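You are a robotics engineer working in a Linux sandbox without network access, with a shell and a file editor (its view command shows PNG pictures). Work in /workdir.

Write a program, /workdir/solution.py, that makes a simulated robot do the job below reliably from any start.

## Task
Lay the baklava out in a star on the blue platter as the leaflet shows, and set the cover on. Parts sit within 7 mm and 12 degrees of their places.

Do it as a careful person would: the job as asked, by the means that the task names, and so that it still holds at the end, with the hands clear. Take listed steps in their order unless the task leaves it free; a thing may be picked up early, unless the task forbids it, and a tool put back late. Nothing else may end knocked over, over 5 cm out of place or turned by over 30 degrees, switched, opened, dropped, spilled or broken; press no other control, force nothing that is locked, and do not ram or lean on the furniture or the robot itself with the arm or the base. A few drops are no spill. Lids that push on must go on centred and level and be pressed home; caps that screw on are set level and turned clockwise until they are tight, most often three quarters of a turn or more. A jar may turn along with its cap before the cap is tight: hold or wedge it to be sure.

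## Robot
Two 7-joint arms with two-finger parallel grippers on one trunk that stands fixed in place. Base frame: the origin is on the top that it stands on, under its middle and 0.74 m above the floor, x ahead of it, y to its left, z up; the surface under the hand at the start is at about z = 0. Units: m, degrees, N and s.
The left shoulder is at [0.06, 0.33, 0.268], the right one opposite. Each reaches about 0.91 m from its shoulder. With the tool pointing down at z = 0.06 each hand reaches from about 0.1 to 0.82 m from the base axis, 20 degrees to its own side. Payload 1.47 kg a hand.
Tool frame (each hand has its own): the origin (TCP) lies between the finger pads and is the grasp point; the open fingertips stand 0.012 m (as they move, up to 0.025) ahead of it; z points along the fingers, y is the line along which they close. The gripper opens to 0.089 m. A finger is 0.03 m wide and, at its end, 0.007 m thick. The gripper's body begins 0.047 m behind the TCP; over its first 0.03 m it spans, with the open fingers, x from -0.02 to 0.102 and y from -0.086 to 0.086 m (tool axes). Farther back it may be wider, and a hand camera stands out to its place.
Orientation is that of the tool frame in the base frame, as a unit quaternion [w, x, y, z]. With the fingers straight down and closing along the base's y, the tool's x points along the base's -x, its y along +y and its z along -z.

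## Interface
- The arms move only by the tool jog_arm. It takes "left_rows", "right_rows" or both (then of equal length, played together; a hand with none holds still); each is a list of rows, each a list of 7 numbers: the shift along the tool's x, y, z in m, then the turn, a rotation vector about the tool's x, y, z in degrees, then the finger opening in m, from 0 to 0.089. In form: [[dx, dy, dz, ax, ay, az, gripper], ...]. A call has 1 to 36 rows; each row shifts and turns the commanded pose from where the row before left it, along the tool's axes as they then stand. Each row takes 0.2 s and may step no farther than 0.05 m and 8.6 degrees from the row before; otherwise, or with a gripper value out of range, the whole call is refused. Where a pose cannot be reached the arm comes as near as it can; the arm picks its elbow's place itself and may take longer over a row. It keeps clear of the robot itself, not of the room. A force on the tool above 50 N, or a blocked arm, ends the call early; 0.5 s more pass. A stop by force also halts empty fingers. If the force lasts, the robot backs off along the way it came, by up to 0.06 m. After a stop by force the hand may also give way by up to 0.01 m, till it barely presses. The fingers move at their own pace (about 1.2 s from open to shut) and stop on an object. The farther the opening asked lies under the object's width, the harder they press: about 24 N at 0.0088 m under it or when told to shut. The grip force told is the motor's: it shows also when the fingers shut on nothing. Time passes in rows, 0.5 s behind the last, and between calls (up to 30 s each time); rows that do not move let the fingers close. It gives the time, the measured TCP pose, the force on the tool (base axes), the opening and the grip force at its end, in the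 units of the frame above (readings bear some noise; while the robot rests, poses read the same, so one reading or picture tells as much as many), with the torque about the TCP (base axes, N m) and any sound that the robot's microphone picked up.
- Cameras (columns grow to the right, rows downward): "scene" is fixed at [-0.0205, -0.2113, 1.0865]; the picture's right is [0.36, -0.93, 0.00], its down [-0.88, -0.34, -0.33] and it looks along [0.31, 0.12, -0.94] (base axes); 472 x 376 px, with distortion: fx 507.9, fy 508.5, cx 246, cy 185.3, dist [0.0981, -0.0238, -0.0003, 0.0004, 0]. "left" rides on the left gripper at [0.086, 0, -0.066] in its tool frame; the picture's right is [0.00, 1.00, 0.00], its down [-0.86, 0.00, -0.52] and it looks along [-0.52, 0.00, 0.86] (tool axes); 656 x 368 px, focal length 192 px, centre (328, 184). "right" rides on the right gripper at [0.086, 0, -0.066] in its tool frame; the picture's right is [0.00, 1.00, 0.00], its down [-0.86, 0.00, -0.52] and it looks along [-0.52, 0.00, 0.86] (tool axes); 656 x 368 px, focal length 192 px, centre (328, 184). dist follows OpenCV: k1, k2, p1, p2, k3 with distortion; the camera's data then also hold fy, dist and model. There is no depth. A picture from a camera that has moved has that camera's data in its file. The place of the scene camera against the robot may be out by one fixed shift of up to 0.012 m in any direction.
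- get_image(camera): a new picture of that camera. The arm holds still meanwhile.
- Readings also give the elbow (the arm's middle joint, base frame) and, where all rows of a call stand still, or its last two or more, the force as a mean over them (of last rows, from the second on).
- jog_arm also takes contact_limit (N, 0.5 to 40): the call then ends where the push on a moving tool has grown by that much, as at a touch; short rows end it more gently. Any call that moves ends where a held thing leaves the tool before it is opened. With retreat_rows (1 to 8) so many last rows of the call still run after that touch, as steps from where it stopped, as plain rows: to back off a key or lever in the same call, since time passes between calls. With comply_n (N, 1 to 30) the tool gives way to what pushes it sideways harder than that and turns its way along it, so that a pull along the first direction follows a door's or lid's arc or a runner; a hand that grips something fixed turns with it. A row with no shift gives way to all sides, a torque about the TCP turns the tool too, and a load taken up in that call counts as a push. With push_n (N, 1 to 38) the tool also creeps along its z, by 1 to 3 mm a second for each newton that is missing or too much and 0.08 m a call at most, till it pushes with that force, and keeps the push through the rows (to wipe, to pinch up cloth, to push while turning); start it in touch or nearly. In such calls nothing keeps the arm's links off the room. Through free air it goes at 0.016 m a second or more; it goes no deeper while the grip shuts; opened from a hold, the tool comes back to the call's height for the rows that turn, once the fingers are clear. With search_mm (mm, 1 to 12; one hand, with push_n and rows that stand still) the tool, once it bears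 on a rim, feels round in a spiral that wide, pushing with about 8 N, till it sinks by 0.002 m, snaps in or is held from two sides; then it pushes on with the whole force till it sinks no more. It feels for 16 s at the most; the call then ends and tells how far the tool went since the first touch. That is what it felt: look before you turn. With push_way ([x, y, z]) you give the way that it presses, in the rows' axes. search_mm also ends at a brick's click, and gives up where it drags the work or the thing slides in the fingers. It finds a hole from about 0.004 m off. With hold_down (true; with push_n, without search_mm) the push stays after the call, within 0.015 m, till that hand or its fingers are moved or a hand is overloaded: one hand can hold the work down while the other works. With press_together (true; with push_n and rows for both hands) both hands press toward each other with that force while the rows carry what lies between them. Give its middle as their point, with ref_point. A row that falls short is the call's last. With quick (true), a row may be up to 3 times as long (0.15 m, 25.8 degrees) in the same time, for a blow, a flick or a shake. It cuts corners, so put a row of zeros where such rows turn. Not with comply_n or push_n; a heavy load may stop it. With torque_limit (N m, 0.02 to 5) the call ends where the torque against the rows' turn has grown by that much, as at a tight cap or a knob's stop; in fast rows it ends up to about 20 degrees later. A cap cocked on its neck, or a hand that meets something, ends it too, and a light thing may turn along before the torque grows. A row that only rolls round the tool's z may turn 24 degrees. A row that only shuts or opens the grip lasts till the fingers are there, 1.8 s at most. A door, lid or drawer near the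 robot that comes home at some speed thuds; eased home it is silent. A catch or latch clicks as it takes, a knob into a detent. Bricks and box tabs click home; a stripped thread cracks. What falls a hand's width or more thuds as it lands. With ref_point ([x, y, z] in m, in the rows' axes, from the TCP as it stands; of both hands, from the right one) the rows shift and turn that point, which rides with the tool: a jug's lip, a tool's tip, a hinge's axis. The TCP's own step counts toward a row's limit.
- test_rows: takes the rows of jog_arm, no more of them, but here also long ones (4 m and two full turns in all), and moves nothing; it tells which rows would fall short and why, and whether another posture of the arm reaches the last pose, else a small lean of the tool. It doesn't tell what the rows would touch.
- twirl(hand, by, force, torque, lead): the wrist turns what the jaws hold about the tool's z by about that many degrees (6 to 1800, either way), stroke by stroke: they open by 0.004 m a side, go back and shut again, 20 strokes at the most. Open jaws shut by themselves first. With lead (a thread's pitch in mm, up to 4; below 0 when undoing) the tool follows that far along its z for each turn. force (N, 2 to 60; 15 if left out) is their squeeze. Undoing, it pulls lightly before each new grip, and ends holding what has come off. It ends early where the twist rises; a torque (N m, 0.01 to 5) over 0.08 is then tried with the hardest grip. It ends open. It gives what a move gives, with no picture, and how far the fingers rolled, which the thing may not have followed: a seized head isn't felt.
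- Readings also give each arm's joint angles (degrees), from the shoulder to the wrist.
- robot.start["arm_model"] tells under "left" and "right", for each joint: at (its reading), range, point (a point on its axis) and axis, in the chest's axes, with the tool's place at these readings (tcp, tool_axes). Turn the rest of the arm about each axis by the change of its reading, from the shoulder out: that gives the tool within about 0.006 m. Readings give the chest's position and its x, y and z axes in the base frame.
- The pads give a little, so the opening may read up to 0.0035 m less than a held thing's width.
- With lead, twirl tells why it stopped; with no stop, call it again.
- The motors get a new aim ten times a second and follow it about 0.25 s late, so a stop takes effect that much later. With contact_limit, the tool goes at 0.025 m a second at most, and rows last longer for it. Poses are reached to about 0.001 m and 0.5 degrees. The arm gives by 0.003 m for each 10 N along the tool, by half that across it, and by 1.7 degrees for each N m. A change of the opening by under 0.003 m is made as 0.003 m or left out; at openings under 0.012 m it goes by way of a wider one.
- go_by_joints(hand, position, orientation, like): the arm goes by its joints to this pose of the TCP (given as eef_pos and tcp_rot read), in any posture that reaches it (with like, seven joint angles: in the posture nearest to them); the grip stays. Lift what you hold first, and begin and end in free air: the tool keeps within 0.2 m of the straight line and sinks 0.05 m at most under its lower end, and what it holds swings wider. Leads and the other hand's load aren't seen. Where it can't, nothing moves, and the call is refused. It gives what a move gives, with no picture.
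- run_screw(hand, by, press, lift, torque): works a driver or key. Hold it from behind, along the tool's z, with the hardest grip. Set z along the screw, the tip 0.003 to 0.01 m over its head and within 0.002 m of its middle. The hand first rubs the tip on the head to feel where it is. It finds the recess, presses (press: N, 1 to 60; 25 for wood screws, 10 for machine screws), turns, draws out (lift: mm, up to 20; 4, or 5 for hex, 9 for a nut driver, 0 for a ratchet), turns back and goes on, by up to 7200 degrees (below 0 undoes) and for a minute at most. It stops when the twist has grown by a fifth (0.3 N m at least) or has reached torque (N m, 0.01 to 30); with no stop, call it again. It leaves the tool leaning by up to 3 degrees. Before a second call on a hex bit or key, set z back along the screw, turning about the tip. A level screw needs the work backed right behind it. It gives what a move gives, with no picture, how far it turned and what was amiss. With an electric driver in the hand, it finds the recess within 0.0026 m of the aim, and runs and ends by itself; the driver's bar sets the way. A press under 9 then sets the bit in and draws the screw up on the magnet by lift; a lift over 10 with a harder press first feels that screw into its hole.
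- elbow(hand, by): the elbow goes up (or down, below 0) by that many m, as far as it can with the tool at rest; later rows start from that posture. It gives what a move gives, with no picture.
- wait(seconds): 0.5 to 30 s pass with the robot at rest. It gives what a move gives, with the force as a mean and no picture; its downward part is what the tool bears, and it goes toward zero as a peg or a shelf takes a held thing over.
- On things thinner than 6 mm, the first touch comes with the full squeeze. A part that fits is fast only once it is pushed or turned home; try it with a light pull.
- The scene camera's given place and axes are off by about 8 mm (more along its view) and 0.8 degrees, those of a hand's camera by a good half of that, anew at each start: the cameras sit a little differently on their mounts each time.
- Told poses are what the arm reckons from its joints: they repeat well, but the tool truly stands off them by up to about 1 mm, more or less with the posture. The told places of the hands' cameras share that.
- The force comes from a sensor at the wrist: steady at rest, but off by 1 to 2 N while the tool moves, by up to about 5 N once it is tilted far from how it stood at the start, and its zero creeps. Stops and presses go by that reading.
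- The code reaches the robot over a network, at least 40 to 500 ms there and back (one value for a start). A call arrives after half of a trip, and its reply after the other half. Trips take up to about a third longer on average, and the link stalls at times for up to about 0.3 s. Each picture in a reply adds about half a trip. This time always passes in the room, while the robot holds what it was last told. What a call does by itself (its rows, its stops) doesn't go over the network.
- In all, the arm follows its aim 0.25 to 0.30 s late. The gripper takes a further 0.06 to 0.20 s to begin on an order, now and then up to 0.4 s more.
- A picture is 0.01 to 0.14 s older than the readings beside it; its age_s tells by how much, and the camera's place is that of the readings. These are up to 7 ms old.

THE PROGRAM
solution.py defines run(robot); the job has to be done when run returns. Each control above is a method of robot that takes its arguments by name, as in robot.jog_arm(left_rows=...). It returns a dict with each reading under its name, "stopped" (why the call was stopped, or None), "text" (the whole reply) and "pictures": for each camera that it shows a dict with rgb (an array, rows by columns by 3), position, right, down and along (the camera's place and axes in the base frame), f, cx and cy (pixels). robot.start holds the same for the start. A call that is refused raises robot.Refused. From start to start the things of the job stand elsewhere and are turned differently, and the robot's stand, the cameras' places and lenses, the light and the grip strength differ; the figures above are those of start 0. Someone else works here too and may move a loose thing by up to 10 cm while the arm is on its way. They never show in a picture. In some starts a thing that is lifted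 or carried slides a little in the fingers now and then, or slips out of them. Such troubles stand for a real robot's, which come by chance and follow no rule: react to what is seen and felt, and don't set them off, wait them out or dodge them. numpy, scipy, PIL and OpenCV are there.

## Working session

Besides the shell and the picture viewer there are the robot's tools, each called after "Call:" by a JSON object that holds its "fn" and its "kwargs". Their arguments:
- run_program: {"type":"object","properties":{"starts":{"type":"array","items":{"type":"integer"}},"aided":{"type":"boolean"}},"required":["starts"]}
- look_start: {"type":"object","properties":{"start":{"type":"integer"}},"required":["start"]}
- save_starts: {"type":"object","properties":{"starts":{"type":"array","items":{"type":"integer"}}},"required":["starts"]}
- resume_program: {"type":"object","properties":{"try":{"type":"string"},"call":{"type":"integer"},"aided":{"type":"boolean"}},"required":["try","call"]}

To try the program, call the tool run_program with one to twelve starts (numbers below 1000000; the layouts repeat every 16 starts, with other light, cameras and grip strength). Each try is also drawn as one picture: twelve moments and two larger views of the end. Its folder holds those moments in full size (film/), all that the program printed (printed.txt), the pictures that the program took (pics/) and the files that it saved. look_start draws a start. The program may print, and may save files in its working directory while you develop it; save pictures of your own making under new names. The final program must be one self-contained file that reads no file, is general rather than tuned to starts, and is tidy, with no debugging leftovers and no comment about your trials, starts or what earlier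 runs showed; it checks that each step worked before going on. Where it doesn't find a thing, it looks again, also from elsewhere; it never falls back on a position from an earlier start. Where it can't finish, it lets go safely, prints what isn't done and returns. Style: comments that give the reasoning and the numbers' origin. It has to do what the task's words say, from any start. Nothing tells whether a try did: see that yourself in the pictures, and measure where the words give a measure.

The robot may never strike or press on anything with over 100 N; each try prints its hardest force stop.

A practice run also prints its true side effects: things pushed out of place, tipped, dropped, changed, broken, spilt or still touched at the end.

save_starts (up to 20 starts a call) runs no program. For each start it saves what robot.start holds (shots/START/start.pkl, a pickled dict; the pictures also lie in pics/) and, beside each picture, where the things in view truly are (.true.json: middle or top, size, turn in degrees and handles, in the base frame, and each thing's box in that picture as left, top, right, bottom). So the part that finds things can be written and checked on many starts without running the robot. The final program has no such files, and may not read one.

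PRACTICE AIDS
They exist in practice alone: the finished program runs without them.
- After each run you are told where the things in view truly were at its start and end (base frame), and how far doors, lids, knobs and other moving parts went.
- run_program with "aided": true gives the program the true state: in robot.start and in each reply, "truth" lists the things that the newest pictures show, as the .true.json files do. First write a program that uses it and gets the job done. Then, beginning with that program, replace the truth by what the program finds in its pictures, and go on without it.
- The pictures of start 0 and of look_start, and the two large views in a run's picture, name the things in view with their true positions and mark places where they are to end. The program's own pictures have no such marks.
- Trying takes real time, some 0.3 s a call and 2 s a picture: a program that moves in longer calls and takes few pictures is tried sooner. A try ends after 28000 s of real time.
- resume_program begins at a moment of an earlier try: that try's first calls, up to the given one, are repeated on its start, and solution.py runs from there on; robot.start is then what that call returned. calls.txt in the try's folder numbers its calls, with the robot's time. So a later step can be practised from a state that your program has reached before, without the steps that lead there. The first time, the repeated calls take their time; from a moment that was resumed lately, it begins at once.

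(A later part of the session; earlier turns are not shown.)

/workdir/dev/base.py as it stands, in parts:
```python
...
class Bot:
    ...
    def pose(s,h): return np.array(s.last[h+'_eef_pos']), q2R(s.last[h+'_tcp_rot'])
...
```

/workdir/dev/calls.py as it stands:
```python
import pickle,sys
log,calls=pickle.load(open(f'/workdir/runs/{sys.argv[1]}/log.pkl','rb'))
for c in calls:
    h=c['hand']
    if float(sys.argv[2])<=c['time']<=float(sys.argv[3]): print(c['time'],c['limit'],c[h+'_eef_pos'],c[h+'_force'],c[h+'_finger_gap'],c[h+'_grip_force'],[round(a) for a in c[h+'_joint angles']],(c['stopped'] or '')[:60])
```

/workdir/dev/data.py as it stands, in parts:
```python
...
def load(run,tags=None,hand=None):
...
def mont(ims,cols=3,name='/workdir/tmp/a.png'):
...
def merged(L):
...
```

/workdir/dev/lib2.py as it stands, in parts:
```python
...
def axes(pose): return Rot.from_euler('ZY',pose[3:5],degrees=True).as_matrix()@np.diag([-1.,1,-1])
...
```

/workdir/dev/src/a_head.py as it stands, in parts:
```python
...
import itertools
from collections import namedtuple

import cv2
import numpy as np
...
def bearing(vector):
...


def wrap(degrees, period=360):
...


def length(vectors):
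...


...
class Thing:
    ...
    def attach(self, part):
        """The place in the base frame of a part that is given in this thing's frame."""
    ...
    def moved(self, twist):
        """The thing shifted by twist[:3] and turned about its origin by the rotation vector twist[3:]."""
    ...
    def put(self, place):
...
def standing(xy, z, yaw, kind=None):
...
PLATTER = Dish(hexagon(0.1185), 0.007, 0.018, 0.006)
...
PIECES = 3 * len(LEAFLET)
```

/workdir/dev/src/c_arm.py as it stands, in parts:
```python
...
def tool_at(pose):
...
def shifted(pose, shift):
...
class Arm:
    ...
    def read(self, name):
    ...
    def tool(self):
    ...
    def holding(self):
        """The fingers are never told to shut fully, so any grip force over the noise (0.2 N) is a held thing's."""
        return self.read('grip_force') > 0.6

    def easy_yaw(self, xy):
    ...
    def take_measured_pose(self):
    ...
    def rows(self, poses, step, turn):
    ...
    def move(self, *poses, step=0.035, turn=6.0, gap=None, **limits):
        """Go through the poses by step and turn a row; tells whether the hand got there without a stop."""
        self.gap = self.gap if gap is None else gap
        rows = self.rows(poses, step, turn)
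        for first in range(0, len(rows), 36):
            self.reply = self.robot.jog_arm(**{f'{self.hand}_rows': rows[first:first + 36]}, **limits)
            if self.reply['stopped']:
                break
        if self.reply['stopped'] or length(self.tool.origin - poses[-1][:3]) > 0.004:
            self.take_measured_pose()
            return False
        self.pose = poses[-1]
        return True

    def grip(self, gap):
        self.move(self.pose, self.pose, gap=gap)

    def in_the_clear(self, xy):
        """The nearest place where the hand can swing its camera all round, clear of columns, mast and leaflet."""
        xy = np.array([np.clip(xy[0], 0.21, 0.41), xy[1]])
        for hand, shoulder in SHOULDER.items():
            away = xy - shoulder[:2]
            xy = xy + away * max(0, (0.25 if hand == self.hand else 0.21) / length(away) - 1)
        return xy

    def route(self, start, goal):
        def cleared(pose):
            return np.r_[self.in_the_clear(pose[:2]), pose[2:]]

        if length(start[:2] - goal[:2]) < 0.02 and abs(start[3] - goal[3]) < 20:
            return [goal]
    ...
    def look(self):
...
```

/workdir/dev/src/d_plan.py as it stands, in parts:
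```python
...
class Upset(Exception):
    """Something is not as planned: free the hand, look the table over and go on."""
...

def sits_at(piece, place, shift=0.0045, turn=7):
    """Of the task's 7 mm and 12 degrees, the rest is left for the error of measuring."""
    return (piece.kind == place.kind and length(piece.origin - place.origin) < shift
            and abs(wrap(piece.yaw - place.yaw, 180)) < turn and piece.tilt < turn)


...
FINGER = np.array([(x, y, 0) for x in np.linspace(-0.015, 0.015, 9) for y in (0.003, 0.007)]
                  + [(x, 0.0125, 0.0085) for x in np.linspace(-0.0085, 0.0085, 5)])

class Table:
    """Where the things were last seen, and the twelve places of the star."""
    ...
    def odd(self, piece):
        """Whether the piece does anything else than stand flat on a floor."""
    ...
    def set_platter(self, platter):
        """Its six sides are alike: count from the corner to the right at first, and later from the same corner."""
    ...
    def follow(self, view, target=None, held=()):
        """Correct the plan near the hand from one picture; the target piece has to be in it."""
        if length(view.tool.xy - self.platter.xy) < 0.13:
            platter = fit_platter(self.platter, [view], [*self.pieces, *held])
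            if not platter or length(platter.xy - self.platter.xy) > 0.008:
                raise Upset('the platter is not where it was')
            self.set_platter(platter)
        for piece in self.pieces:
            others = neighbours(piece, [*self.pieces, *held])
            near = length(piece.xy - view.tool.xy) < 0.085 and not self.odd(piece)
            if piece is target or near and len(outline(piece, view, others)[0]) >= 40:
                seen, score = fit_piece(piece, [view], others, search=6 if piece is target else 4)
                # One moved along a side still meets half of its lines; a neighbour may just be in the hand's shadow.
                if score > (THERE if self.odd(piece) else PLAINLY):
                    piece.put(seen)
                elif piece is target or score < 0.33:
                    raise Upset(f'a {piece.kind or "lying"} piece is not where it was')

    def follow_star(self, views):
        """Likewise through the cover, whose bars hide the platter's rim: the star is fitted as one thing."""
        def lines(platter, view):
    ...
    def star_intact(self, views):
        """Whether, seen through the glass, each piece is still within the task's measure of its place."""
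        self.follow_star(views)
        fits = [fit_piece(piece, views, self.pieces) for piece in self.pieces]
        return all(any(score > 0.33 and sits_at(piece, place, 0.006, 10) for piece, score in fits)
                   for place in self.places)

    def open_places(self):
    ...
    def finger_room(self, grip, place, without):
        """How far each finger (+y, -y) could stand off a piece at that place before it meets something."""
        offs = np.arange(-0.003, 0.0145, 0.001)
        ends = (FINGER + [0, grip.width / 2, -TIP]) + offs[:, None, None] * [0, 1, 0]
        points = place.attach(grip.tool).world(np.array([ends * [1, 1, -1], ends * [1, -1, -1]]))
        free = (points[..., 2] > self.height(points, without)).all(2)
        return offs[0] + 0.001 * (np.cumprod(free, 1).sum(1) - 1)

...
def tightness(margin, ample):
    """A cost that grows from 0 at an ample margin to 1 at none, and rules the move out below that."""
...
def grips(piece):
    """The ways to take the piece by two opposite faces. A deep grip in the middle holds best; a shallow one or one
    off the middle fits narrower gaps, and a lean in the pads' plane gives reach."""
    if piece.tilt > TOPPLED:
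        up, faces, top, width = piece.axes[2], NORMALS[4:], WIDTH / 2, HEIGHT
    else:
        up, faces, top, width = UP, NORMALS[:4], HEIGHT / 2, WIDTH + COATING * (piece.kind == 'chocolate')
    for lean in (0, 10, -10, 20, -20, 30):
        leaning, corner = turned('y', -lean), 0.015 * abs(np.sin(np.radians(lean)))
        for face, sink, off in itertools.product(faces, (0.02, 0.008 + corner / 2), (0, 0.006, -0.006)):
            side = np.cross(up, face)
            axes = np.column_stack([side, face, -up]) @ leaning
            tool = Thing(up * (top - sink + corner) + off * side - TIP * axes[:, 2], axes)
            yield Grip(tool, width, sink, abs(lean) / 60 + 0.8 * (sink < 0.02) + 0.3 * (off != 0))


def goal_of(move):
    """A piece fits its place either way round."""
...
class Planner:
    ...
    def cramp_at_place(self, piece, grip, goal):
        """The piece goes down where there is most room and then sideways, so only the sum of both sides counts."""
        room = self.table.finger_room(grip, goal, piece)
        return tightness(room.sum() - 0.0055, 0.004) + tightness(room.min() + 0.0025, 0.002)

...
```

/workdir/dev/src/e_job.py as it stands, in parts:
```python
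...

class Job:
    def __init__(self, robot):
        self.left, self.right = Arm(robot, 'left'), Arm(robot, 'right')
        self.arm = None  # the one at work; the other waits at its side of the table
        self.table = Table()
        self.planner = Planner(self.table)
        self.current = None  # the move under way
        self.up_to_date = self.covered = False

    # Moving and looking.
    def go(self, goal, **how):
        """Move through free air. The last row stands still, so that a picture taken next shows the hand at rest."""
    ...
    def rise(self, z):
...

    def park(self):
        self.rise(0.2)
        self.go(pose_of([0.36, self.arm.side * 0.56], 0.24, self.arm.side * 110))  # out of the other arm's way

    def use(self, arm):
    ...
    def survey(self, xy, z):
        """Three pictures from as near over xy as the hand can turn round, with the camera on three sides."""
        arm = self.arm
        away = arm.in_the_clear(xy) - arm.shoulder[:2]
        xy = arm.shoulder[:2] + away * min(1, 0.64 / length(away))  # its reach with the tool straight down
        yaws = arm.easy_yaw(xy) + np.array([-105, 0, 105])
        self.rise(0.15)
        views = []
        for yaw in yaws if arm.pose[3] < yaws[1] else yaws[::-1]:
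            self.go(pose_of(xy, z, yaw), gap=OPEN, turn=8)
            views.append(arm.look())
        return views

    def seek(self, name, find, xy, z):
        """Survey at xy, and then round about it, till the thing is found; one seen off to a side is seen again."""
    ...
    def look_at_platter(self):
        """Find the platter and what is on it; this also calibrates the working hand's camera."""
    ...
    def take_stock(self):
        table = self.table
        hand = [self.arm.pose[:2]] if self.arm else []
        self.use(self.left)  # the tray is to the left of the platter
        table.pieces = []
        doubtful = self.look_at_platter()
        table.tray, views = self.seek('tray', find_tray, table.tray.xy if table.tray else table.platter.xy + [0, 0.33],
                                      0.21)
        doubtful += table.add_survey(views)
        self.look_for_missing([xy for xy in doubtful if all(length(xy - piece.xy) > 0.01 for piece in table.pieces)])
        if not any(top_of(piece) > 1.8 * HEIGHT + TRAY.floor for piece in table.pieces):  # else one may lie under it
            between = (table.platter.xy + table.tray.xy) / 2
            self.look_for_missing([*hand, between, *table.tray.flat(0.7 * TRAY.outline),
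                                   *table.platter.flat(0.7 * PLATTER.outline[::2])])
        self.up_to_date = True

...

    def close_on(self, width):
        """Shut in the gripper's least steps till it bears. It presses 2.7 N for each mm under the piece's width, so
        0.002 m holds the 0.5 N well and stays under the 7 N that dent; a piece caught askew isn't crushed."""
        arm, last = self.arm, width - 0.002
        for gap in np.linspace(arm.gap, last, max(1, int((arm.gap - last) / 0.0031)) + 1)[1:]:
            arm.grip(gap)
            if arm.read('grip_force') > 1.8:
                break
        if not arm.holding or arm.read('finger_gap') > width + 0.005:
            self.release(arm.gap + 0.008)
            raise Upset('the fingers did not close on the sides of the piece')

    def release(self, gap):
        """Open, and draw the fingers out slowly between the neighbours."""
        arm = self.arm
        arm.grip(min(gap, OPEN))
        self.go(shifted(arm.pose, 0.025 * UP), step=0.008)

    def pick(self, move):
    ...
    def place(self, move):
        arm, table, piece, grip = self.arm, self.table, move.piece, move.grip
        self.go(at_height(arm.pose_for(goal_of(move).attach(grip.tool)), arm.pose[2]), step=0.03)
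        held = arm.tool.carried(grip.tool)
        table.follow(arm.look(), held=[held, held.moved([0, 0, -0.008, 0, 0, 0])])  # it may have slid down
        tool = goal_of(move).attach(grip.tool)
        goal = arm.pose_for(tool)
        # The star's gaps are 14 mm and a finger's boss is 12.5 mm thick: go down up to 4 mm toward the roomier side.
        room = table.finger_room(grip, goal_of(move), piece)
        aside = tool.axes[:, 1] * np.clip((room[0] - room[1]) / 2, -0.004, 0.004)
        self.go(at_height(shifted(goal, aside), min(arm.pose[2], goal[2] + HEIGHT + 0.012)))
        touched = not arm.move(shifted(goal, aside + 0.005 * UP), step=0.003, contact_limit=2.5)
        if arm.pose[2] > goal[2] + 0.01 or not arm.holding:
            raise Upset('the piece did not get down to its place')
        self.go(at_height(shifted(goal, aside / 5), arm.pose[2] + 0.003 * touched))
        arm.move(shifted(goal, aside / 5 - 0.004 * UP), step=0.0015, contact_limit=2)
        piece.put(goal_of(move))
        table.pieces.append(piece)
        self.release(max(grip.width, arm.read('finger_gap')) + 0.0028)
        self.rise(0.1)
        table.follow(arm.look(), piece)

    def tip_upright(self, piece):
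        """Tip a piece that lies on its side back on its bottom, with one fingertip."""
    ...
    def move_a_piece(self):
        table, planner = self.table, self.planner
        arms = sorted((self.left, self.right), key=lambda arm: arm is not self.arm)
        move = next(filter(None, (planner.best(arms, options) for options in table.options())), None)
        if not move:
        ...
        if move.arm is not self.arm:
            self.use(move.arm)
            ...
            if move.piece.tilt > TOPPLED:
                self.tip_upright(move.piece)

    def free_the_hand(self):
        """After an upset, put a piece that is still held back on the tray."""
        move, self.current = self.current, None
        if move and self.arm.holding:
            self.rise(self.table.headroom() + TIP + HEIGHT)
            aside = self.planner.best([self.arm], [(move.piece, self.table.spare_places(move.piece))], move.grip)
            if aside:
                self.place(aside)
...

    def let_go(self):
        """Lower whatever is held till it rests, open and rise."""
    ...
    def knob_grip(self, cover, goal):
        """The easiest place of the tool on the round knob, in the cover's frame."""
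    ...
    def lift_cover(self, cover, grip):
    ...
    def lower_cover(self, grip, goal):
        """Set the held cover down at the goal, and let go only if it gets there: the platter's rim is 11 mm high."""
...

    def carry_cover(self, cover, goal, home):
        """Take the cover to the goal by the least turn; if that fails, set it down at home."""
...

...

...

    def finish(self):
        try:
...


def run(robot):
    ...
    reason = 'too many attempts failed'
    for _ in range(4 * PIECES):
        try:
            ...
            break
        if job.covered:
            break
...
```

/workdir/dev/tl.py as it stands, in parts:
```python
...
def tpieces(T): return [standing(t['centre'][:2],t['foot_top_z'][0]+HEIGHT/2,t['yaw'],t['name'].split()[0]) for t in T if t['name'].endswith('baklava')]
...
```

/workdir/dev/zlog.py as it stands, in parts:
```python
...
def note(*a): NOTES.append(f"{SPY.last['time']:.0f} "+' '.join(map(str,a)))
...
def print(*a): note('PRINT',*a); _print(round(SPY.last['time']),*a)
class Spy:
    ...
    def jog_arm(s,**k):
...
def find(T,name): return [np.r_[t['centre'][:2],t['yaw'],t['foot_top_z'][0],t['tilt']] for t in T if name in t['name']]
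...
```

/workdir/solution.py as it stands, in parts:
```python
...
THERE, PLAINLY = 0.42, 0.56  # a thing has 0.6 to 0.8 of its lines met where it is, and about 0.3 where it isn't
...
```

```bash
cd /workdir/dev; cat > edit1.py <<'E'
import re
def sub(f,a,b):
    s=open(f).read(); assert s.count(a)==1,(f,a,s.count(a)); open(f,'w').write(s.replace(a,b))
C,D,J='src/c_arm.py','src/d_plan.py','src/e_job.py'
sub(C,'''        """The fingers are never told to shut fully, so any grip force over the noise (0.2 N) is a held thing's."""
        return self.read('grip_force') > 0.6
''','''        """The fingers are never told to shut fully, so any grip force over the noise (0.5 N) is a held thing's."""
        return self.read('grip_force') > 1
''')
sub(C,'''        rows = self.rows(poses, step, turn)
        for first in range(0, len(rows), 36):
            self.reply = self.robot.jog_arm(**{f'{self.hand}_rows': rows[first:first + 36]}, **limits)
            if self.reply['stopped']:
                break
        if self.reply['stopped'] or length(self.tool.origin - poses[-1][:3]) > 0.004:
            self.take_measured_pose()
            return False
        self.pose = poses[-1]
        return True

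    def grip(self, gap):
        self.move(self.pose, self.pose, gap=gap)
''','''        rows = self.rows(poses, step, turn)
        calls = [rows[first:first + 36] for first in range(0, len(rows), 36)]
        catch_up = [[0, 0, 0, 0, 0, 0, self.gap]]  # after a fast move the hand may still be lagging
        for number, call in enumerate([*calls, catch_up], 1):
            self.reply = self.robot.jog_arm(**{f'{self.hand}_rows': call}, **limits)
            if self.reply['stopped']:
                break
            if number >= len(calls) and length(self.tool.origin - poses[-1][:3]) < 0.003:
                self.pose = poses[-1]
                return True
        self.take_measured_pose()
        return False

    def grip(self, gap):
        self.move(self.pose, self.pose, gap=gap)

    def straighten(self):
        """With the hand where it is, bring the elbow upright over the line from shoulder to wrist."""
        angles = self.read('joint angles')
        like = [-self.side * float(bearing(self.pose[:2] - self.shoulder[:2])), 0, 0, angles[3], 0, *angles[5:]]
        orientation = np.roll(Rot.from_matrix(tool_at(self.pose).axes).as_quat(), 1)
        with suppress(self.robot.Refused):  # nothing has moved then, and the posture may still do
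            self.reply = self.robot.go_by_joints(hand=self.hand, position=self.pose[:3].tolist(),
                                                 orientation=orientation.tolist(), like=like)
            if self.reply['stopped']:
                self.take_measured_pose()
''')
sub('src/a_head.py','from collections import namedtuple\n','from collections import namedtuple\nfrom contextlib import suppress\n')
sub(D,'shift=0.0045, turn=7','shift=0.005, turn=8')
sub(D,'[(x, 0.0125, 0.0085) for x','[(x, 0.0135, 0.007) for x')
sub(D,'''                if score > (THERE if self.odd(piece) else PLAINLY):
                    piece.put(seen)
                elif piece is target or score < 0.33:
                    raise Upset(f'a {piece.kind or "lying"} piece is not where it was')
''','''                if score > (THERE if self.odd(piece) else PLAINLY):
                    # A fit may lock on the garnish's border, 4 mm off: such a jump of a neighbour waits for a survey.
                    if piece is target or length(seen.xy - piece.xy) < 0.003:
                        piece.put(seen)
                elif piece is target or score < 0.33:
                    raise Upset(f'a {piece.kind or "lying"} piece is not where it was')
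''')
sub(D,'''        self.follow_star(views)
        fits = ''','''        with suppress(Upset):
            self.follow_star(views)
        fits = ''')
sub(D,'''        offs = np.arange(-0.003, 0.0145, 0.001)
''','''        offs = np.arange(-0.0035, 0.0145, 0.0005)
''')
sub(D,'offs[0] + 0.001 * (np','offs[0] + 0.0005 * (np')
sub(D,'(0.02, 0.008 + corner / 2)','(0.02, 0.006 + corner / 2)')
sub(D,'tightness(room.min() + 0.0025, 0.002)','tightness(room.min() + 0.0035, 0.0045)')
s=open(J).read()
a=s.index('    def close_on'); b=s.index('    def release')
s=s[:a]+'''    def close_on(self, width):
        """Shut in the gripper's least steps till it bears, so that not even a piece caught askew is crushed.

        The first mm under the piece's width only seats the pads, and each further one presses with 2.7 N at most:
        2.6 mm give about 4 N, which holds its 0.5 N well and is under the 7 N that dent.
        """
        arm, last = self.arm, width - 0.0026
        for gap in np.linspace(arm.gap, last, max(1, int((arm.gap - last) / 0.0031)) + 1)[1:]:
            arm.grip(gap)
            if arm.holding or gap == last:
                arm.grip(gap)  # the squeeze takes a moment to settle
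                if arm.read('grip_force') > 2.5:
                    break
        if not arm.holding or arm.read('finger_gap') > width + 0.005:
            self.release(arm.gap + 0.008)
            raise Upset('the fingers did not close on the sides of the piece')

'''+s[b:]
a=s.index('    def carry_cover'); b=s.index('    def finish')
s=s[:a]+'''    def carry_cover(self, cover, goal):
        """Take the cover to the goal by the least turn; if that fails, take it home."""
        def aligned(place):
            return place.moved([0, 0, 0, 0, 0, 60 * round((cover.yaw - place.yaw) / 60)])

        grip = self.knob_grip(cover, aligned(goal))
        self.planner.failed.append((self.arm, cover.attach(grip)))
        self.cover_moved = True
        try:
            self.lift_cover(cover, grip)
            self.lower_cover(grip, aligned(goal))
        finally:
            if self.arm.holding:
                self.rise(0.14)
                self.lower_cover(grip, aligned(self.cover_home))

    def cover_up(self):
        table = self.table
        self.use(self.right)  # the cover is to the right of the platter
        self.look_at_platter()
        if table.open_places():
            raise Upset('the star is not as on the leaflet')
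        cover, _ = self.seek('cover', find_cover, self.cover_home.xy if self.cover_home else table.platter.xy - BESIDE,
                             0.22)
        self.cover_home = self.cover_home or standing(cover.xy, 0, cover.yaw)
        self.carry_cover(cover, table.platter.moved([0, 0, PLATTER.floor, 0, 0, 0]))

    def check_cover(self):
        """See where the cover has got to. If it doesn't sit right, or the star is harmed, it has to come off."""
        table = self.table
        self.let_go()
        cover, views = self.seek('cover', find_cover, self.arm.pose[:2], 0.22)
        if length(cover.xy - table.platter.xy) > 0.22:
            self.cover_moved = False
        # With one side on the rim, its middle would be 5.5 mm higher and it would tilt by 3 degrees.
        elif cover.origin[2] < PLATTER.floor + 0.004 and cover.tilt < 1.7 and table.star_intact(views):
            self.done = True
        else:
            self.carry_cover(cover, self.cover_home)

    # The whole.

    def step(self):
        if self.cover_moved:
            self.check_cover()
        elif not self.up_to_date:
            self.free_the_hand()
            self.take_stock()
        elif self.table.open_places():
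            self.move_a_piece()
        else:
            self.cover_up()

'''+s[b:]
s=s.replace('job.covered','job.done').replace('range(4 * PIECES)','range(6 * PIECES)')
open(J,'w').write(s)
sub(J,'''        self.up_to_date = self.covered = False
''','''        self.cover_home = None  # where the cover was first seen
        self.up_to_date = self.cover_moved = self.done = False
''')
sub(J,'''class Job:
''','''BESIDE = np.array([0, 0.33])  # where to look first: tray and cover are expected a dish's width from the platter


class Job:
''')
sub(J,'''        table.tray, views = self.seek('tray', find_tray, table.tray.xy if table.tray else table.platter.xy + [0, 0.33],
                                      0.21)
''','''        table.tray, views = self.seek('tray', find_tray, table.tray.xy if table.tray else table.platter.xy + BESIDE,
                                      0.21)
''')
sub(J,'''    def park(self):
''','''    def mind_the_elbow(self):
        """The elbow drifts aside as the hand turns to and fro, and then the arm can't fold to reach what is near."""
        arm = self.arm
        if abs(arm.read('joint angles')[2]) > 30:
            self.rise(0.17)  # a move by joints may sink by 0.05 m
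            self.go(np.r_[arm.in_the_clear(arm.pose[:2]), arm.pose[2:]])
            arm.straighten()

    def park(self):
''')
sub(J,'''            views.append(arm.look())
        return views
''','''            views.append(arm.look())
        self.mind_the_elbow()
        return views
''')
sub(J,'''                self.tip_upright(move.piece)
''','''                self.tip_upright(move.piece)
            self.mind_the_elbow()
''')
sub(J,'''        # The star's gaps are 14 mm and a finger's boss is 12.5 mm thick: go down up to 4 mm toward the roomier side.
        room = table.finger_room(grip, goal_of(move), piece)
        aside = tool.axes[:, 1] * np.clip((room[0] - room[1]) / 2, -0.004, 0.004)
''','''        # The star's gaps are 14 mm and a finger's boss is 13.5 mm thick: go down up to 4 mm toward the roomier side,
        # and then come back only so far that the finger has 2 mm to open without pushing the neighbour.
        room = table.finger_room(grip, goal_of(move), piece)
        aside, rest = (tool.axes[:, 1] * np.clip((room[0] - room[1]) / 2, -most, most)
                       for most in (0.004, np.clip(0.002 - room.min(), 0, 0.002)))
''')
sub(J,'shifted(goal, aside / 5), arm','shifted(goal, rest), arm')
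sub(J,'aside / 5 - 0.004','rest - 0.004')
sub(J,'''        move, self.current = self.current, None
        if move and self.arm.holding:
''','''        move, self.current = self.current, None
        if move:
            self.arm.grip(self.arm.gap)  # feel again, at rest
        if move and self.arm.holding:
''')
E
python edit1.py; cat >> zlog.py <<'E'
def _gbj(s,**k):
    a=s.last[k['hand']+'_joint angles']; t=s.last['time']
    try: r=s.last=s.r.go_by_joints(**k)
    except s.Refused as e: note('  joints refused',e); raise
    note('  joints',np.round(a),np.round(r[k['hand']+'_joint angles']),round(r['time']-t,1),r['stopped']); return r
Spy.go_by_joints=_gbj
E
cat > build.sh <<'E'
cd /workdir/dev; cat src/[a-y]*.py $1 > ../solution.py; python -m py_compile ../solution.py
E
sh build.sh zlog.py; grep -n "def seek" -A12 ../solution.py | head -5
```

```text
979:    def seek(self, name, find, xy, z):
980-        """Survey at xy, and then round about it, till the thing is found; one seen off to a side is seen again."""
981-        for shift in ((0, 0), (0, 0.15), (0, -0.15), (0.1, 0.05), (-0.1, -0.05), (0, 0.3), (0, -0.3)):
982-            views = self.survey(xy + np.array(shift), z)
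983-            thing = find(views)
```

Call:
{"fn": "run_program", "kwargs": {"starts": [1,2,3,4], "aided": true}}

```text
start 1: the program ran to its end; ended at 631 s after 356 calls; force stops 0; side effects: none; picture: runs/023_start1/film.png
truly, at the start (base frame, m): six-sided platter middle [0.341, -0.098, 0.009], turned -92.0 degrees; pistachio baklava middle [0.187, 0.323, 0.017], turned -62.0 degrees; pistachio baklava middle [0.184, 0.244, 0.017], turned -62.0 degrees; pistachio baklava middle [0.181, 0.165, 0.017], turned -62.0 degrees; pistachio baklava middle [0.255, 0.32, 0.017], turned -62.0 degrees; pistachio baklava middle [0.252, 0.241, 0.017], turned -62.0 degrees; pistachio baklava middle [0.249, 0.162, 0.017], turned -62.0 degrees; walnut baklava middle [0.323, 0.317, 0.017], turned -62.0 degrees; chocolate baklava middle [0.391, 0.314, 0.017], turned -62.0 degrees; walnut baklava middle [0.32, 0.238, 0.017], turned -62.0 degrees; chocolate baklava middle [0.388, 0.235, 0.017], turned -62.0 degrees; walnut baklava middle [0.316, 0.159, 0.017], turned -62.0 degrees; chocolate baklava middle [0.384, 0.156, 0.017], turned -62.0 degrees; platter cover middle [0.367, -0.414, 0.042], turned 177.0 degrees; leaflet middle [0.592, 0.027, 0.133], turned -93.0 degrees; tea tin middle [0.59, 0.395, 0.058], turned -79.0 degrees
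truly, at the end (base frame, m): six-sided platter middle [0.341, -0.099, 0.009], turned -92.0 degrees; pistachio baklava middle [0.389, -0.102, 0.02], turned 178.0 degrees; pistachio baklava middle [0.312, -0.14, 0.02], turned -122.0 degrees; pistachio baklava middle [0.366, -0.057, 0.02], turned -123.0 degrees; pistachio baklava middle [0.318, -0.056, 0.02], turned -62.0 degrees; pistachio baklava middle [0.293, -0.096, 0.02], turned -2.0 degrees; pistachio baklava middle [0.363, -0.142, 0.02], turned -62.0 degrees; walnut baklava middle [0.416, -0.06, 0.02], turned -62.0 degrees; chocolate baklava middle [0.345, -0.013, 0.02], turned -3.0 degrees; walnut baklava middle [0.337, -0.184, 0.02], turned -2.0 degrees; chocolate baklava middle [0.263, -0.138, 0.02], turned -62.0 degrees; walnut baklava middle [0.269, -0.053, 0.02], turned -122.0 degrees; chocolate baklava middle [0.414, -0.143, 0.02], turned -122.0 degrees; platter cover middle [0.341, -0.098, 0.049], turned 148.0 degrees; bag of walnuts middle [0.57, 0.67, 0.095], turned -102.0 degrees; leaflet middle [0.592, 0.027, 0.133], turned -93.0 degrees
503 Looking again: the hand was held up on its way.
631 The star is laid out and the cover is on.
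pics 59 calls 278 cpu 21

start 2: the program ran to its end; ended at 562 s after 347 calls; force stops 0; side effects: none; picture: runs/023_start2/film.png
truly, at the start (base frame, m): six-sided platter middle [0.318, -0.164, 0.009], turned -85.0 degrees; pistachio baklava middle [0.199, 0.244, 0.017], turned -62.0 degrees; pistachio baklava middle [0.195, 0.165, 0.017], turned -62.0 degrees; pistachio baklava middle [0.192, 0.086, 0.017], turned -62.0 degrees; pistachio baklava middle [0.267, 0.241, 0.017], turned -62.0 degrees; pistachio baklava middle [0.263, 0.162, 0.017], turned -62.0 degrees; pistachio baklava middle [0.26, 0.084, 0.017], turned -62.0 degrees; walnut baklava middle [0.334, 0.239, 0.017], turned -62.0 degrees; chocolate baklava middle [0.402, 0.236, 0.017], turned -62.0 degrees; walnut baklava middle [0.331, 0.16, 0.017], turned -62.0 degrees; chocolate baklava middle [0.399, 0.157, 0.017], turned -62.0 degrees; walnut baklava middle [0.328, 0.081, 0.017], turned -62.0 degrees; chocolate baklava middle [0.396, 0.078, 0.017], turned -62.0 degrees; platter cover middle [0.25, -0.508, 0.042], turned 13.0 degrees; tea tin middle [0.59, 0.295, 0.058], turned -79.0 degrees; baklava tray middle [0.297, 0.161, 0.006], turned -92.0 degrees
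truly, at the end (base frame, m): six-sided platter middle [0.318, -0.164, 0.009], turned -85.0 degrees; pistachio baklava middle [0.298, -0.208, 0.02], turned -114.0 degrees; pistachio baklava middle [0.37, -0.158, 0.02], turned 5.0 degrees; pistachio baklava middle [0.337, -0.119, 0.02], turned -114.0 degrees; pistachio baklava middle [0.29, -0.125, 0.02], turned -55.0 degrees; pistachio baklava middle [0.269, -0.169, 0.02], turned 5.0 degrees; pistachio baklava middle [0.343, -0.205, 0.02], turned -54.0 degrees; walnut baklava middle [0.327, -0.249, 0.02], turned 5.0 degrees; chocolate baklava middle [0.395, -0.198, 0.02], turned -115.0 degrees; walnut baklava middle [0.24, -0.13, 0.02], turned -115.0 degrees; chocolate baklava middle [0.31, -0.078, 0.02], turned 5.0 degrees; walnut baklava middle [0.388, -0.116, 0.02], turned -55.0 degrees; chocolate baklava middle [0.247, -0.213, 0.02], turned -55.0 degrees; platter cover middle [0.319, -0.165, 0.049], turned 35.0 degrees; bag of walnuts middle [0.57, 0.57, 0.095], turned -102.0 degrees; bridge bar middle [0.405, 0.73, 0.005], turned -86.0 degrees
562 The star is laid out and the cover is on.
pics 59 calls 273 cpu 15

start 3: the program ran to its end; ended at 870 s after 517 calls; force stops 0; side effects: none; picture: runs/023_start3/film.png
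truly, at the start (base frame, m): six-sided platter middle [0.291, -0.089, 0.009], turned -99.0 degrees; pistachio baklava middle [0.21, 0.34, 0.017], turned -66.0 degrees; pistachio baklava middle [0.202, 0.262, 0.017], turned -66.0 degrees; pistachio baklava middle [0.194, 0.183, 0.017], turned -66.0 degrees; pistachio baklava middle [0.278, 0.333, 0.017], turned -66.0 degrees; pistachio baklava middle [0.27, 0.255, 0.017], turned -66.0 degrees; pistachio baklava middle [0.262, 0.176, 0.017], turned -66.0 degrees; walnut baklava middle [0.346, 0.326, 0.017], turned -66.0 degrees; chocolate baklava middle [0.413, 0.319, 0.017], turned -66.0 degrees; walnut baklava middle [0.338, 0.248, 0.017], turned -66.0 degrees; chocolate baklava middle [0.405, 0.241, 0.017], turned -66.0 degrees; walnut baklava middle [0.329, 0.169, 0.017], turned -66.0 degrees; chocolate baklava middle [0.397, 0.162, 0.017], turned -66.0 degrees; platter cover middle [0.276, -0.425, 0.042], turned -64.0 degrees; leaflet middle [0.585, 0.005, 0.133], turned -90.0 degrees; tea tin middle [0.59, 0.395, 0.058], turned -79.0 degrees
truly, at the end (base frame, m): six-sided platter middle [0.291, -0.089, 0.009], turned -99.0 degrees; pistachio baklava middle [0.261, -0.127, 0.02], turned -129.0 degrees; pistachio baklava middle [0.341, -0.096, 0.02], turned -9.0 degrees; pistachio baklava middle [0.322, -0.052, 0.02], turned -129.0 degrees; pistachio baklava middle [0.275, -0.041, 0.02], turned -69.0 degrees; pistachio baklava middle [0.243, -0.082, 0.02], turned -9.0 degrees; pistachio baklava middle [0.31, -0.135, 0.02], turned -69.0 degrees; walnut baklava middle [0.277, -0.173, 0.02], turned -10.0 degrees; chocolate baklava middle [0.303, -0.005, 0.02], turned -9.0 degrees; walnut baklava middle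 [0.226, -0.035, 0.02], turned -129.0 degrees; chocolate baklava middle [0.357, -0.145, 0.02], turned -129.0 degrees; walnut baklava middle [0.372, -0.059, 0.02], turned -69.0 degrees; chocolate baklava middle [0.21, -0.119, 0.02], turned -69.0 degrees; platter cover middle [0.291, -0.089, 0.049], turned -39.0 degrees; bag of walnuts middle [0.57, 0.67, 0.095], turned -102.0 degrees; tea tin middle [0.59, 0.395, 0.058], turned -79.0 degrees
60 Looking again: the load slipped out of the fingers.
321 Looking again: the hand was held up on its way.
386 Looking again: a pistachio piece is not where it was.
719 Looking again: the load slipped out of the fingers.
870 The star is laid out and the cover is on.
pics 110 calls 373 cpu 64

start 4: the program ran to its end; ended at 713 s after 363 calls; force stops 0; side effects: none; picture: runs/023_start4/film.png
truly, at the start (base frame, m): six-sided platter middle [0.296, -0.189, 0.009], turned -87.0 degrees; pistachio baklava middle [0.178, 0.224, 0.017], turned -55.0 degrees; pistachio baklava middle [0.185, 0.145, 0.017], turned -55.0 degrees; pistachio baklava middle [0.192, 0.067, 0.017], turned -55.0 degrees; pistachio baklava middle [0.245, 0.23, 0.017], turned -55.0 degrees; pistachio baklava middle [0.253, 0.152, 0.017], turned -55.0 degrees; pistachio baklava middle [0.26, 0.073, 0.017], turned -55.0 degrees; walnut baklava middle [0.313, 0.237, 0.017], turned -55.0 degrees; chocolate baklava middle [0.381, 0.243, 0.017], turned -55.0 degrees; walnut baklava middle [0.32, 0.158, 0.017], turned -55.0 degrees; chocolate baklava middle [0.388, 0.164, 0.017], turned -55.0 degrees; walnut baklava middle [0.328, 0.079, 0.017], turned -55.0 degrees; chocolate baklava middle [0.395, 0.086, 0.017], turned -55.0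 degrees; platter cover middle [0.257, -0.547, 0.042], turned 91.0 degrees; leaflet middle [0.578, -0.104, 0.133], turned -94.0 degrees; tea tin middle [0.59, 0.295, 0.058], turned -79.0 degrees
truly, at the end (base frame, m): six-sided platter middle [0.296, -0.189, 0.009], turned -87.0 degrees; pistachio baklava middle [0.273, -0.236, 0.02], turned -117.0 degrees; pistachio baklava middle [0.27, -0.146, 0.02], turned -58.0 degrees; pistachio baklava middle [0.249, -0.19, 0.02], turned 2.0 degrees; pistachio baklava middle [0.346, -0.188, 0.02], turned 2.0 degrees; pistachio baklava middle [0.32, -0.145, 0.02], turned -117.0 degrees; pistachio baklava middle [0.322, -0.229, 0.02], turned -58.0 degrees; walnut baklava middle [0.301, -0.275, 0.02], turned 2.0 degrees; chocolate baklava middle [0.225, -0.236, 0.02], turned -58.0 degrees; walnut baklava middle [0.368, -0.142, 0.02], turned -58.0 degrees; chocolate baklava middle [0.373, -0.226, 0.02], turned -118.0 degrees; walnut baklava middle [0.221, -0.149, 0.02], turned -118.0 degrees; chocolate baklava middle [0.291, -0.104, 0.02], turned 3.0 degrees; platter cover middle [0.296, -0.189, 0.049], turned 93.0 degrees; bridge bar middle [0.405, 0.73, 0.005], turned -86.0 degrees; mill crank middle [0.251, 0.749, 0.022], turned -96.0 degrees
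349 Looking again: a walnut piece is not where it was.
713 The star is laid out and the cover is on.
pics 63 calls 282 cpu 22
```

```bash
cd /workdir/dev; cat > judge.py <<'E'
from tl import *
import sys,os
for d in sorted(glob.glob(f'/workdir/runs/{sys.argv[1]}*')):
    log,calls=pickle.load(open(d+'/log.pkl','rb'))
    T=merged(log[-3:]); pl=find(T,'six-sided'); cv=[t for t in T if 'cover' in t['name']]
    if not pl: print(d,'no platter'); continue
    t=Table(); t.set_platter(standing(pl[0][:2],0,pl[0][2])); P=tpieces(T)
    E=[min([(length(p.origin-q.origin)*1e3,abs(wrap(p.yaw-q.yaw,180))) for p in P if p.kind==q.kind],default=(99,99)) for q in t.places]; E=np.array(E)
    F=max(length(np.array(c[c['hand']+'_force'])) for c in calls); G=max(c['left_grip_force'] for c in calls)
    print(os.path.basename(d),E[:,0].round(1),'turn',E[:,1].max().round(1),'cover',[(round(float(length(np.array(c['centre'][:2])-pl[0][:2]))*1e3,1),c['centre'][2],c['tilt']) for c in cv],'F',F.round(1),'G',G)
E
python judge.py 023; for s in 1 3; do grep -B5 -A1 "held up" /workdir/runs/023_start$s/notes.txt | cut -c1-260; done; python calls.py 023_start1 490 506; python calls.py 023_start3 310 322; grep -h joints /workdir/runs/023*/notes.txt | head -30
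```

```text
023_start1 [1.  1.1 1.6 1.6 0.3 3.1 1.5 0.9 1.7 1.8 2.3 3.9] turn 1.0 cover [(1.0, 0.049, 0)] F 3.0 G 4.6
023_start2 [3.2 1.8 0.8 3.6 1.1 0.8 2.1 1.2 2.4 1.7 2.4 2.3] turn 1.0 cover [(1.4, 0.049, 0)] F 2.5 G 5.7
023_start3 [1.5 1.1 0.8 1.7 2.7 0.8 1.3 2.6 1.2 3.2 1.5 2.6] turn 1.0 cover [(0.0, 0.049, 0)] F 3.2 G 4.5
023_start4 [1.3 1.8 2.5 1.9 2.  3.4 2.2 2.  1.9 2.4 1.3 1.4] turn 1.0 cover [(0.0, 0.049, 0)] F 3.0 G 4.9
458 place -> (array([-3. , -0.7]), 0.3)
458 pick #39 left choc[0.3907 0.3143 0.0165] 117.8/0.0 cost 0.13 sink 0.020 [88.  0.  0.] to [  0.345  -0.015   0.036 147.826   0.      0.   ]
479 pick -> (0.0345, 2.8)
490    place [0.3461, -0.0132, 0.036] [0.6, -0.5, -0.4] {'stopped in row 7 (left hand)': "the force on the tool changed by as much as was asked; the commanded pose now lies on the row's line, as far along as the tool got"}
494 place -> (array([0.9, 1.4]), -0.5)
503 PRINT Looking again: the hand was held up on its way.
521   joints [126.  44. -86. 108.  46.  74.  73.] [ 83.  12. -28. 111.   6.  60. 101.] 2.1 None
285 pick #37 left pist[0.2023 0.2628 0.0165] 116.6/0.0 cost 0.82 sink 0.020 [147. -20.   0.] to [  0.347  -0.094   0.04  200.85  -20.      0.   ]
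302 pick -> (0.034, 3.0)
312    place [0.3482, -0.0941, 0.0411] [0.0, 0.6, 0.1] {'stopped in row 5 (left hand)': "the force on the tool changed by as much as was asked; the commanded pose now lies on the row's line, as far along as the tool got"}
316 place -> (array([ 1.2, -0.1]), -0.5)
316 pick #40 left pist[0.2107 0.3411 0.0165] 113.4/0.0 cost 0.86 sink 0.020 [143. -20.  -0.] to [  0.259  -0.135   0.04   80.938 -20.      0.   ]
321 PRINT Looking again: the hand was held up on its way.
337 seek -> platter -[ 0.291  -0.0893  0.    ] 20.8/0.0 [ 2.2  2.5 -1.7 -0.   0.2  0.1]
490.0 2 [0.3461, -0.0132, 0.036] [0.6, -0.5, -0.4] 0.0345 2.6 [66, 16, -16, 134, 8, 31, 12] stopped in row 7 (left hand): the force on the tool changed 
491.2 None [0.3462, -0.0133, 0.0362] [0.6, -0.4, -0.1] 0.0384 0.0 [66, 16, -16, 134, 8, 31, 12] 
493.0 None [0.3456, -0.0132, 0.0604] [0.4, -0.4, -0.2] 0.0384 0.1 [67, 12, -16, 134, 6, 35, 13] 
494.4 None [0.3464, -0.0133, 0.1002] [0.4, -0.3, -0.3] 0.0384 0.1 [67, 7, -17, 132, 3, 41, 15] 
496.8 None [0.3463, -0.0131, 0.2004] [0.3, -0.2, -0.3] 0.0384 0.0 [66, -3, -16, 125, -1, 58, 18] 
501.8 None [0.357, 0.5603, 0.2416] [0.3, -0.3, -0.2] 0.0384 0.1 [43, -51, -61, 130, -44, 84, -69] 
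502.8 None [0.357, 0.56, 0.2416] [0.3, -0.2, -0.2] 0.0384 0.1 [43, -51, -61, 130, -44, 84, -69] 
310.5 None [0.3476, -0.0948, 0.0452] [0.0, 0.7, -0.5] 0.034 2.3 [69, 30, -22, 110, 37, 56, 44] 
312.1 2 [0.3482, -0.0941, 0.0411] [0.0, 0.6, 0.1] 0.034 2.7 [69, 31, -22, 110, 38, 55, 44] stopped in row 5 (left hand): the force on the tool changed 
313.1 None [0.3482, -0.094, 0.0411] [-0.1, 0.7, 0.1] 0.0376 0.0 [69, 31, -22, 110, 38, 55, 44] 
314.7 None [0.3479, -0.0944, 0.0661] [-0.1, 0.6, -0.3] 0.0376 0.0 [69, 28, -23, 110, 35, 58, 46] 
315.9 None [0.3477, -0.0951, 0.1008] [0.0, 0.9, -0.4] 0.0376 0.1 [70, 24, -24, 109, 33, 61, 49] 
320.6 None [0.2143, 0.3352, 0.0906] [0.5, 0.5, -0.4] 0.0464 0.0 [40, -45, -34, 172, -31, 72, -2] 
321.4 None [0.2147, 0.3351, 0.0907] [0.4, 0.5, -0.4] 0.0464 0.0 [40, -45, -34, 172, -31, 72, -2] 
27   joints [ -78.  -10.  136.  115.    8.   58. -111.] [  56.    7.    4.  114.   -1.   58. -104.] 3.6 None
273   joints [ 31.  20.  33. 106. -35.  62. -71.] [ 74.  17. -14. 107. -19.  57. -81.] 2.0 None
521   joints [126.  44. -86. 108.  46.  74.  73.] [ 83.  12. -28. 111.   6.  60. 101.] 2.1 None
540   joints [101. -88. -49. 151. -52. 107. -48.] [ 39. -47. -15. 157. -12.  70. -94.] 2.2 None
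563   joints [-34. -46.  64. 138.  42.  72.  70.] [ 18. -19.  21. 142.   8.  56.  98.] 2.0 None
582   joints [ 32. -48. -43. 147. -31.  75. -76.] [ -17.  -34.   -2.  149.   -1.   65. -104.] 1.9 None
629   joints [-23. -36.  54. 137.  30.  69.  79.] [ 21. -21.  17. 138.   7.  62.  99.] 1.9 None
48   joints [-21. -47.  45. 147.  32.  73.  75.] [ 32. -32.   1. 149.   1.  63. 104.] 1.9 None
497   joints [  9. -40. -35. 147. -24.  69. -83.] [ -28.  -33.   -4.  148.   -2.   64. -103.] 1.6 None
510   joints [-86. -53.  34. 153.  28.  77.  78.] [-46. -43.   3. 154.   2.  69. 103.] 1.6 None
22   joints [ 91.   9. -33. 115.   6.  58. 100.] [ 59.   8.   0. 114.   0.  58. 105.] 1.4 None
40   joints [ 86. -73. -46. 153. -44.  92. -59.] [  22.  -46.   -0.  157.   -0.   68. -105.] 2.0 None
92   joints [ 68. -58. -40. 154. -34.  79. -72.] [  19.  -44.   -1.  156.   -0.   68. -105.] 1.8 None
106   joints [-35. -40.  34. 156.  24.  61.  84.] [ -4. -34.   4. 157.   3.  56. 103.] 1.4 None
185   joints [-24. -54.  35. 154.  28.  76.  78.] [ 17. -44.   1. 156.   1.  68. 104.] 1.6 None
354   joints [-23. -53.  34. 155.  27.  75.  78.] [ 17. -44.   1. 156.   1.  68. 104.] 1.5 None
370   joints [ 49. -47. -45. 155. -34.  66. -76.] [   1.  -33.   -1.  157.   -1.   56. -104.] 1.7 None
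404   joints [-14.  56.  98. 114. -56.  83. -65.] [  26.    5.   35.  119.   -3.   57. -102.] 2.1 None
422   joints [-40. -64.  44. 153.  39.  85.  66.] [ 17. -44.   1. 156.   1.  68. 104.] 1.9 None
438   joints [ 49. -47. -46. 155. -35.  66. -75.] [   1.  -33.   -1.  157.   -1.   56. -104.] 1.7 None
478   joints [ 26.  23.  50. 104. -23.  71. -15.] [ 67.  16.   2. 105.  -6.  67. -28.] 1.8 None
669   joints [ 20. -10.  38. 137.  -5.  49.  82.] [ 54.  -8.   5. 137. -12.  50.  87.] 1.5 None
690   joints [ -7. -38.  48. 146.  31.  65.  79.] [ 38. -24.   8. 147.   4.  57. 102.] 1.7 None
707   joints [ 48. -76. -46. 151. -45.  96. -56.] [ -15.  -46.   -5.  156.   -4.   70. -101.] 2.0 None
733   joints [-43. -63.  41. 153.  36.  85.  68.] [ 13. -46.  -2. 156.  -1.  70. 106.] 1.9 None
756   joints [137.  51. -96. 115.  52.  79.  68.] [ 81.   4. -20. 119.   2.  57. 104.] 2.3 None
773   joints [ 95. -84. -50. 150. -51. 103. -50.] [ 35. -45. -14. 156. -11.  69. -94.] 1.9 None
809   joints [ 58. -89. -48. 150. -51. 108. -47.] [ -4. -48. -17. 155. -13.  72. -92.] 2.0 None
822   joints [-41. -56.  34. 154.  28.  78.  77.] [ -0. -46.   1. 156.   1.  70. 104.] 1.6 None
56   joints [-19. -52.  48. 147.  37.  76.  71.] [ 34. -33.   4. 150.   3.  63. 102.] 2.2 None
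```

```bash
cd /workdir/dev; cat > elb.py <<'E'
import pickle,glob,sys,numpy as np
for f in sorted(glob.glob(f'/workdir/runs/{sys.argv[1]}*/log.pkl')):
    calls=pickle.load(open(f,'rb'))[1]; out=[]
    for h in ('left','right'):
        E=np.array([c[h+'_elbow'] for c in calls]); d=np.linalg.norm(E[:,:2]-[0.03,0],axis=1); k=d.argmin()
        out.append(f"{h} mast {d[k]:.3f} at {calls[k]['time']} {E[k].round(2)} lowest {E[E[:,2].argmin()].round(2)} back {E[:,0].min():.2f}")
    print(f.split('/')[-2],*out)
E
python elb.py 015; python elb.py 023
```

```text
015_start0 left mast 0.216 at 253.7 [0.21 0.12 0.42] lowest [0.22 0.12 0.4 ] back -0.12 right mast 0.264 at 536.5 [-0.09 -0.24  0.51] lowest [-0.17 -0.45  0.42] back -0.17
015_start12 left mast 0.179 at 13.5 [-0.    0.18  0.52] lowest [0.01 0.6  0.16] back -0.13 right mast 0.236 at 661.5 [ 0.09 -0.23  0.55] lowest [-0.05 -0.54  0.44] back -0.07
015_start5 left mast 0.059 at 250.5 [0.02 0.06 0.38] lowest [0.06 0.05 0.36] back -0.19 right mast 0.272 at 804.8 [ 0.   -0.27  0.55] lowest [-0.07 -0.35  0.54] back -0.07
023_start1 left mast 0.140 at 517.0 [-0.02  0.13  0.48] lowest [0.16 0.61 0.31] back -0.11 right mast 0.209 at 559.7 [-0.07 -0.18  0.49] lowest [-0.07 -0.18  0.49] back -0.08
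023_start2 left mast 0.109 at 249.9 [0.08 0.1  0.45] lowest [0.15 0.1  0.44] back -0.10 right mast 0.127 at 507.4 [ 0.07 -0.12  0.48] lowest [ 0.07 -0.12  0.48] back -0.14
023_start3 left mast 0.171 at 753.1 [-0.07  0.14  0.46] lowest [0.13 0.61 0.33] back -0.13 right mast 0.186 at 730.4 [-0.1  -0.14  0.44] lowest [-0.06 -0.6   0.31] back -0.13
023_start4 left mast 0.154 at 526.0 [0.12 0.12 0.47] lowest [0.17 0.07 0.38] back -0.12 right mast 0.216 at 706.6 [-0.12 -0.15  0.42] lowest [-0.13 -0.15  0.42] back -0.13
```

View /workdir/runs/023_start3/film.png

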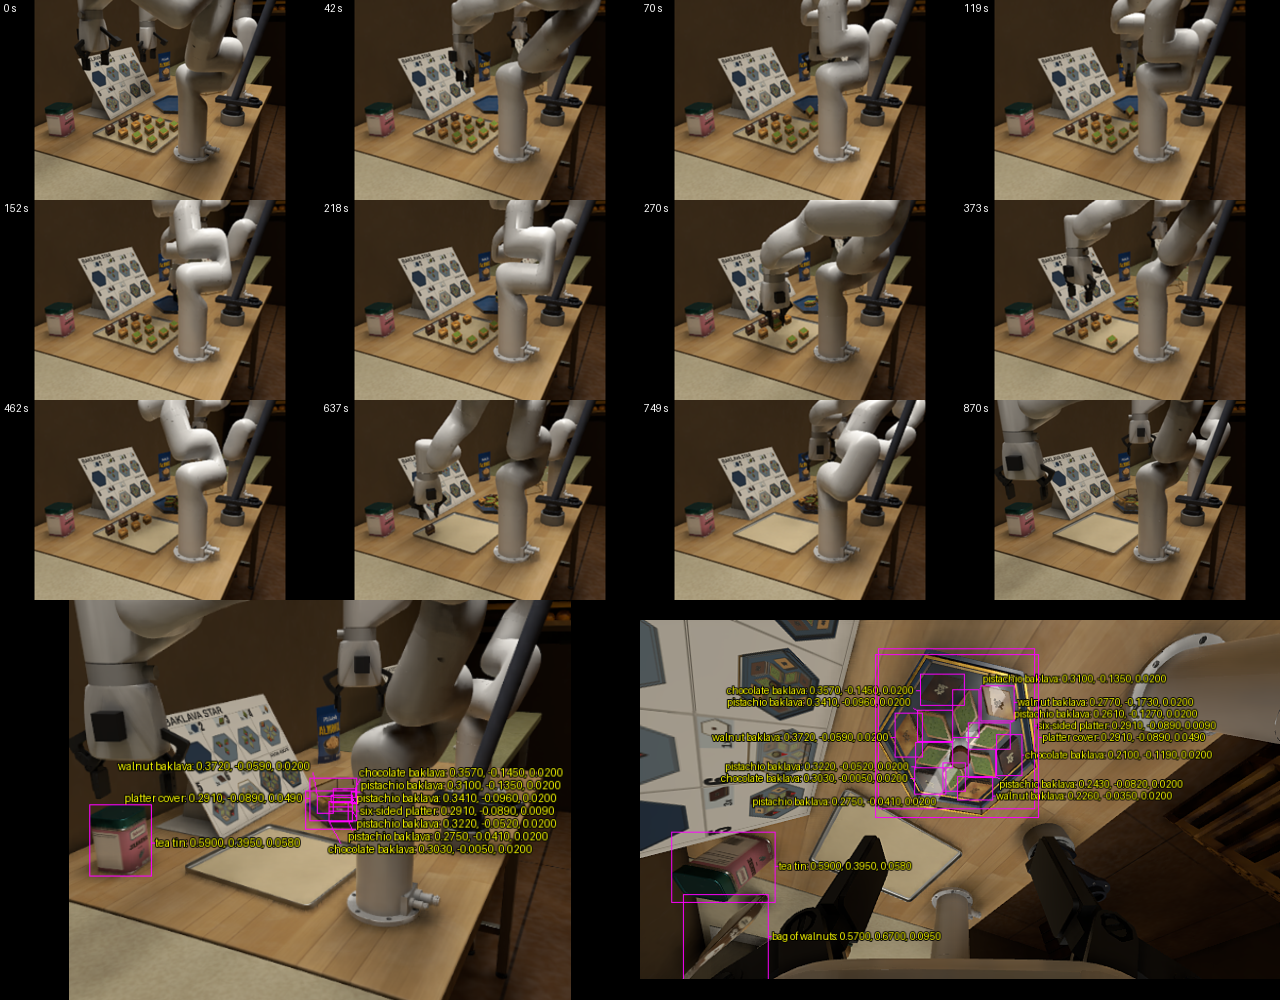

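```bash
cd /workdir/dev; python - <<'E'
from data import *
import json
ims=[]
for r,k in (('023_start2',9),('023_start2',6),('023_start3',10),('023_start4',11)):
    f=sorted(glob.glob(f'/workdir/runs/{r}/film/*.png'))[k]; im=cv2.imread(f)[...,::-1]; print(f,im.shape); ims.append(cv2.resize(im,(640,int(640*im.shape[0]/im.shape[1]))))
mont(ims,2)
for s in range(0,16,2): print(json.load(open(glob.glob(f'/workdir/shots/{s}/pics/*scene.json')[0]))['position'])
E
```

```text
/workdir/runs/023_start2/film/09_364s.png (400, 640, 3)
/workdir/runs/023_start2/film/06_182s.png (400, 640, 3)
/workdir/runs/023_start3/film/10_749s.png (400, 640, 3)
/workdir/runs/023_start4/film/11_713s.png (400, 640, 3)
[-0.0205, -0.2113, 1.0865]
[0.0119, 1.0547, 0.5194]
[-0.0497, 0.0273, 1.0847]
[-0.1878, 1.4441, 0.4922]
[0.0199, 0.913, 0.3543]
[0.0007, -1.0821, 0.5748]
[-0.0855, 1.0653, 0.4646]
[-0.2343, 0.3708, 0.8376]
```

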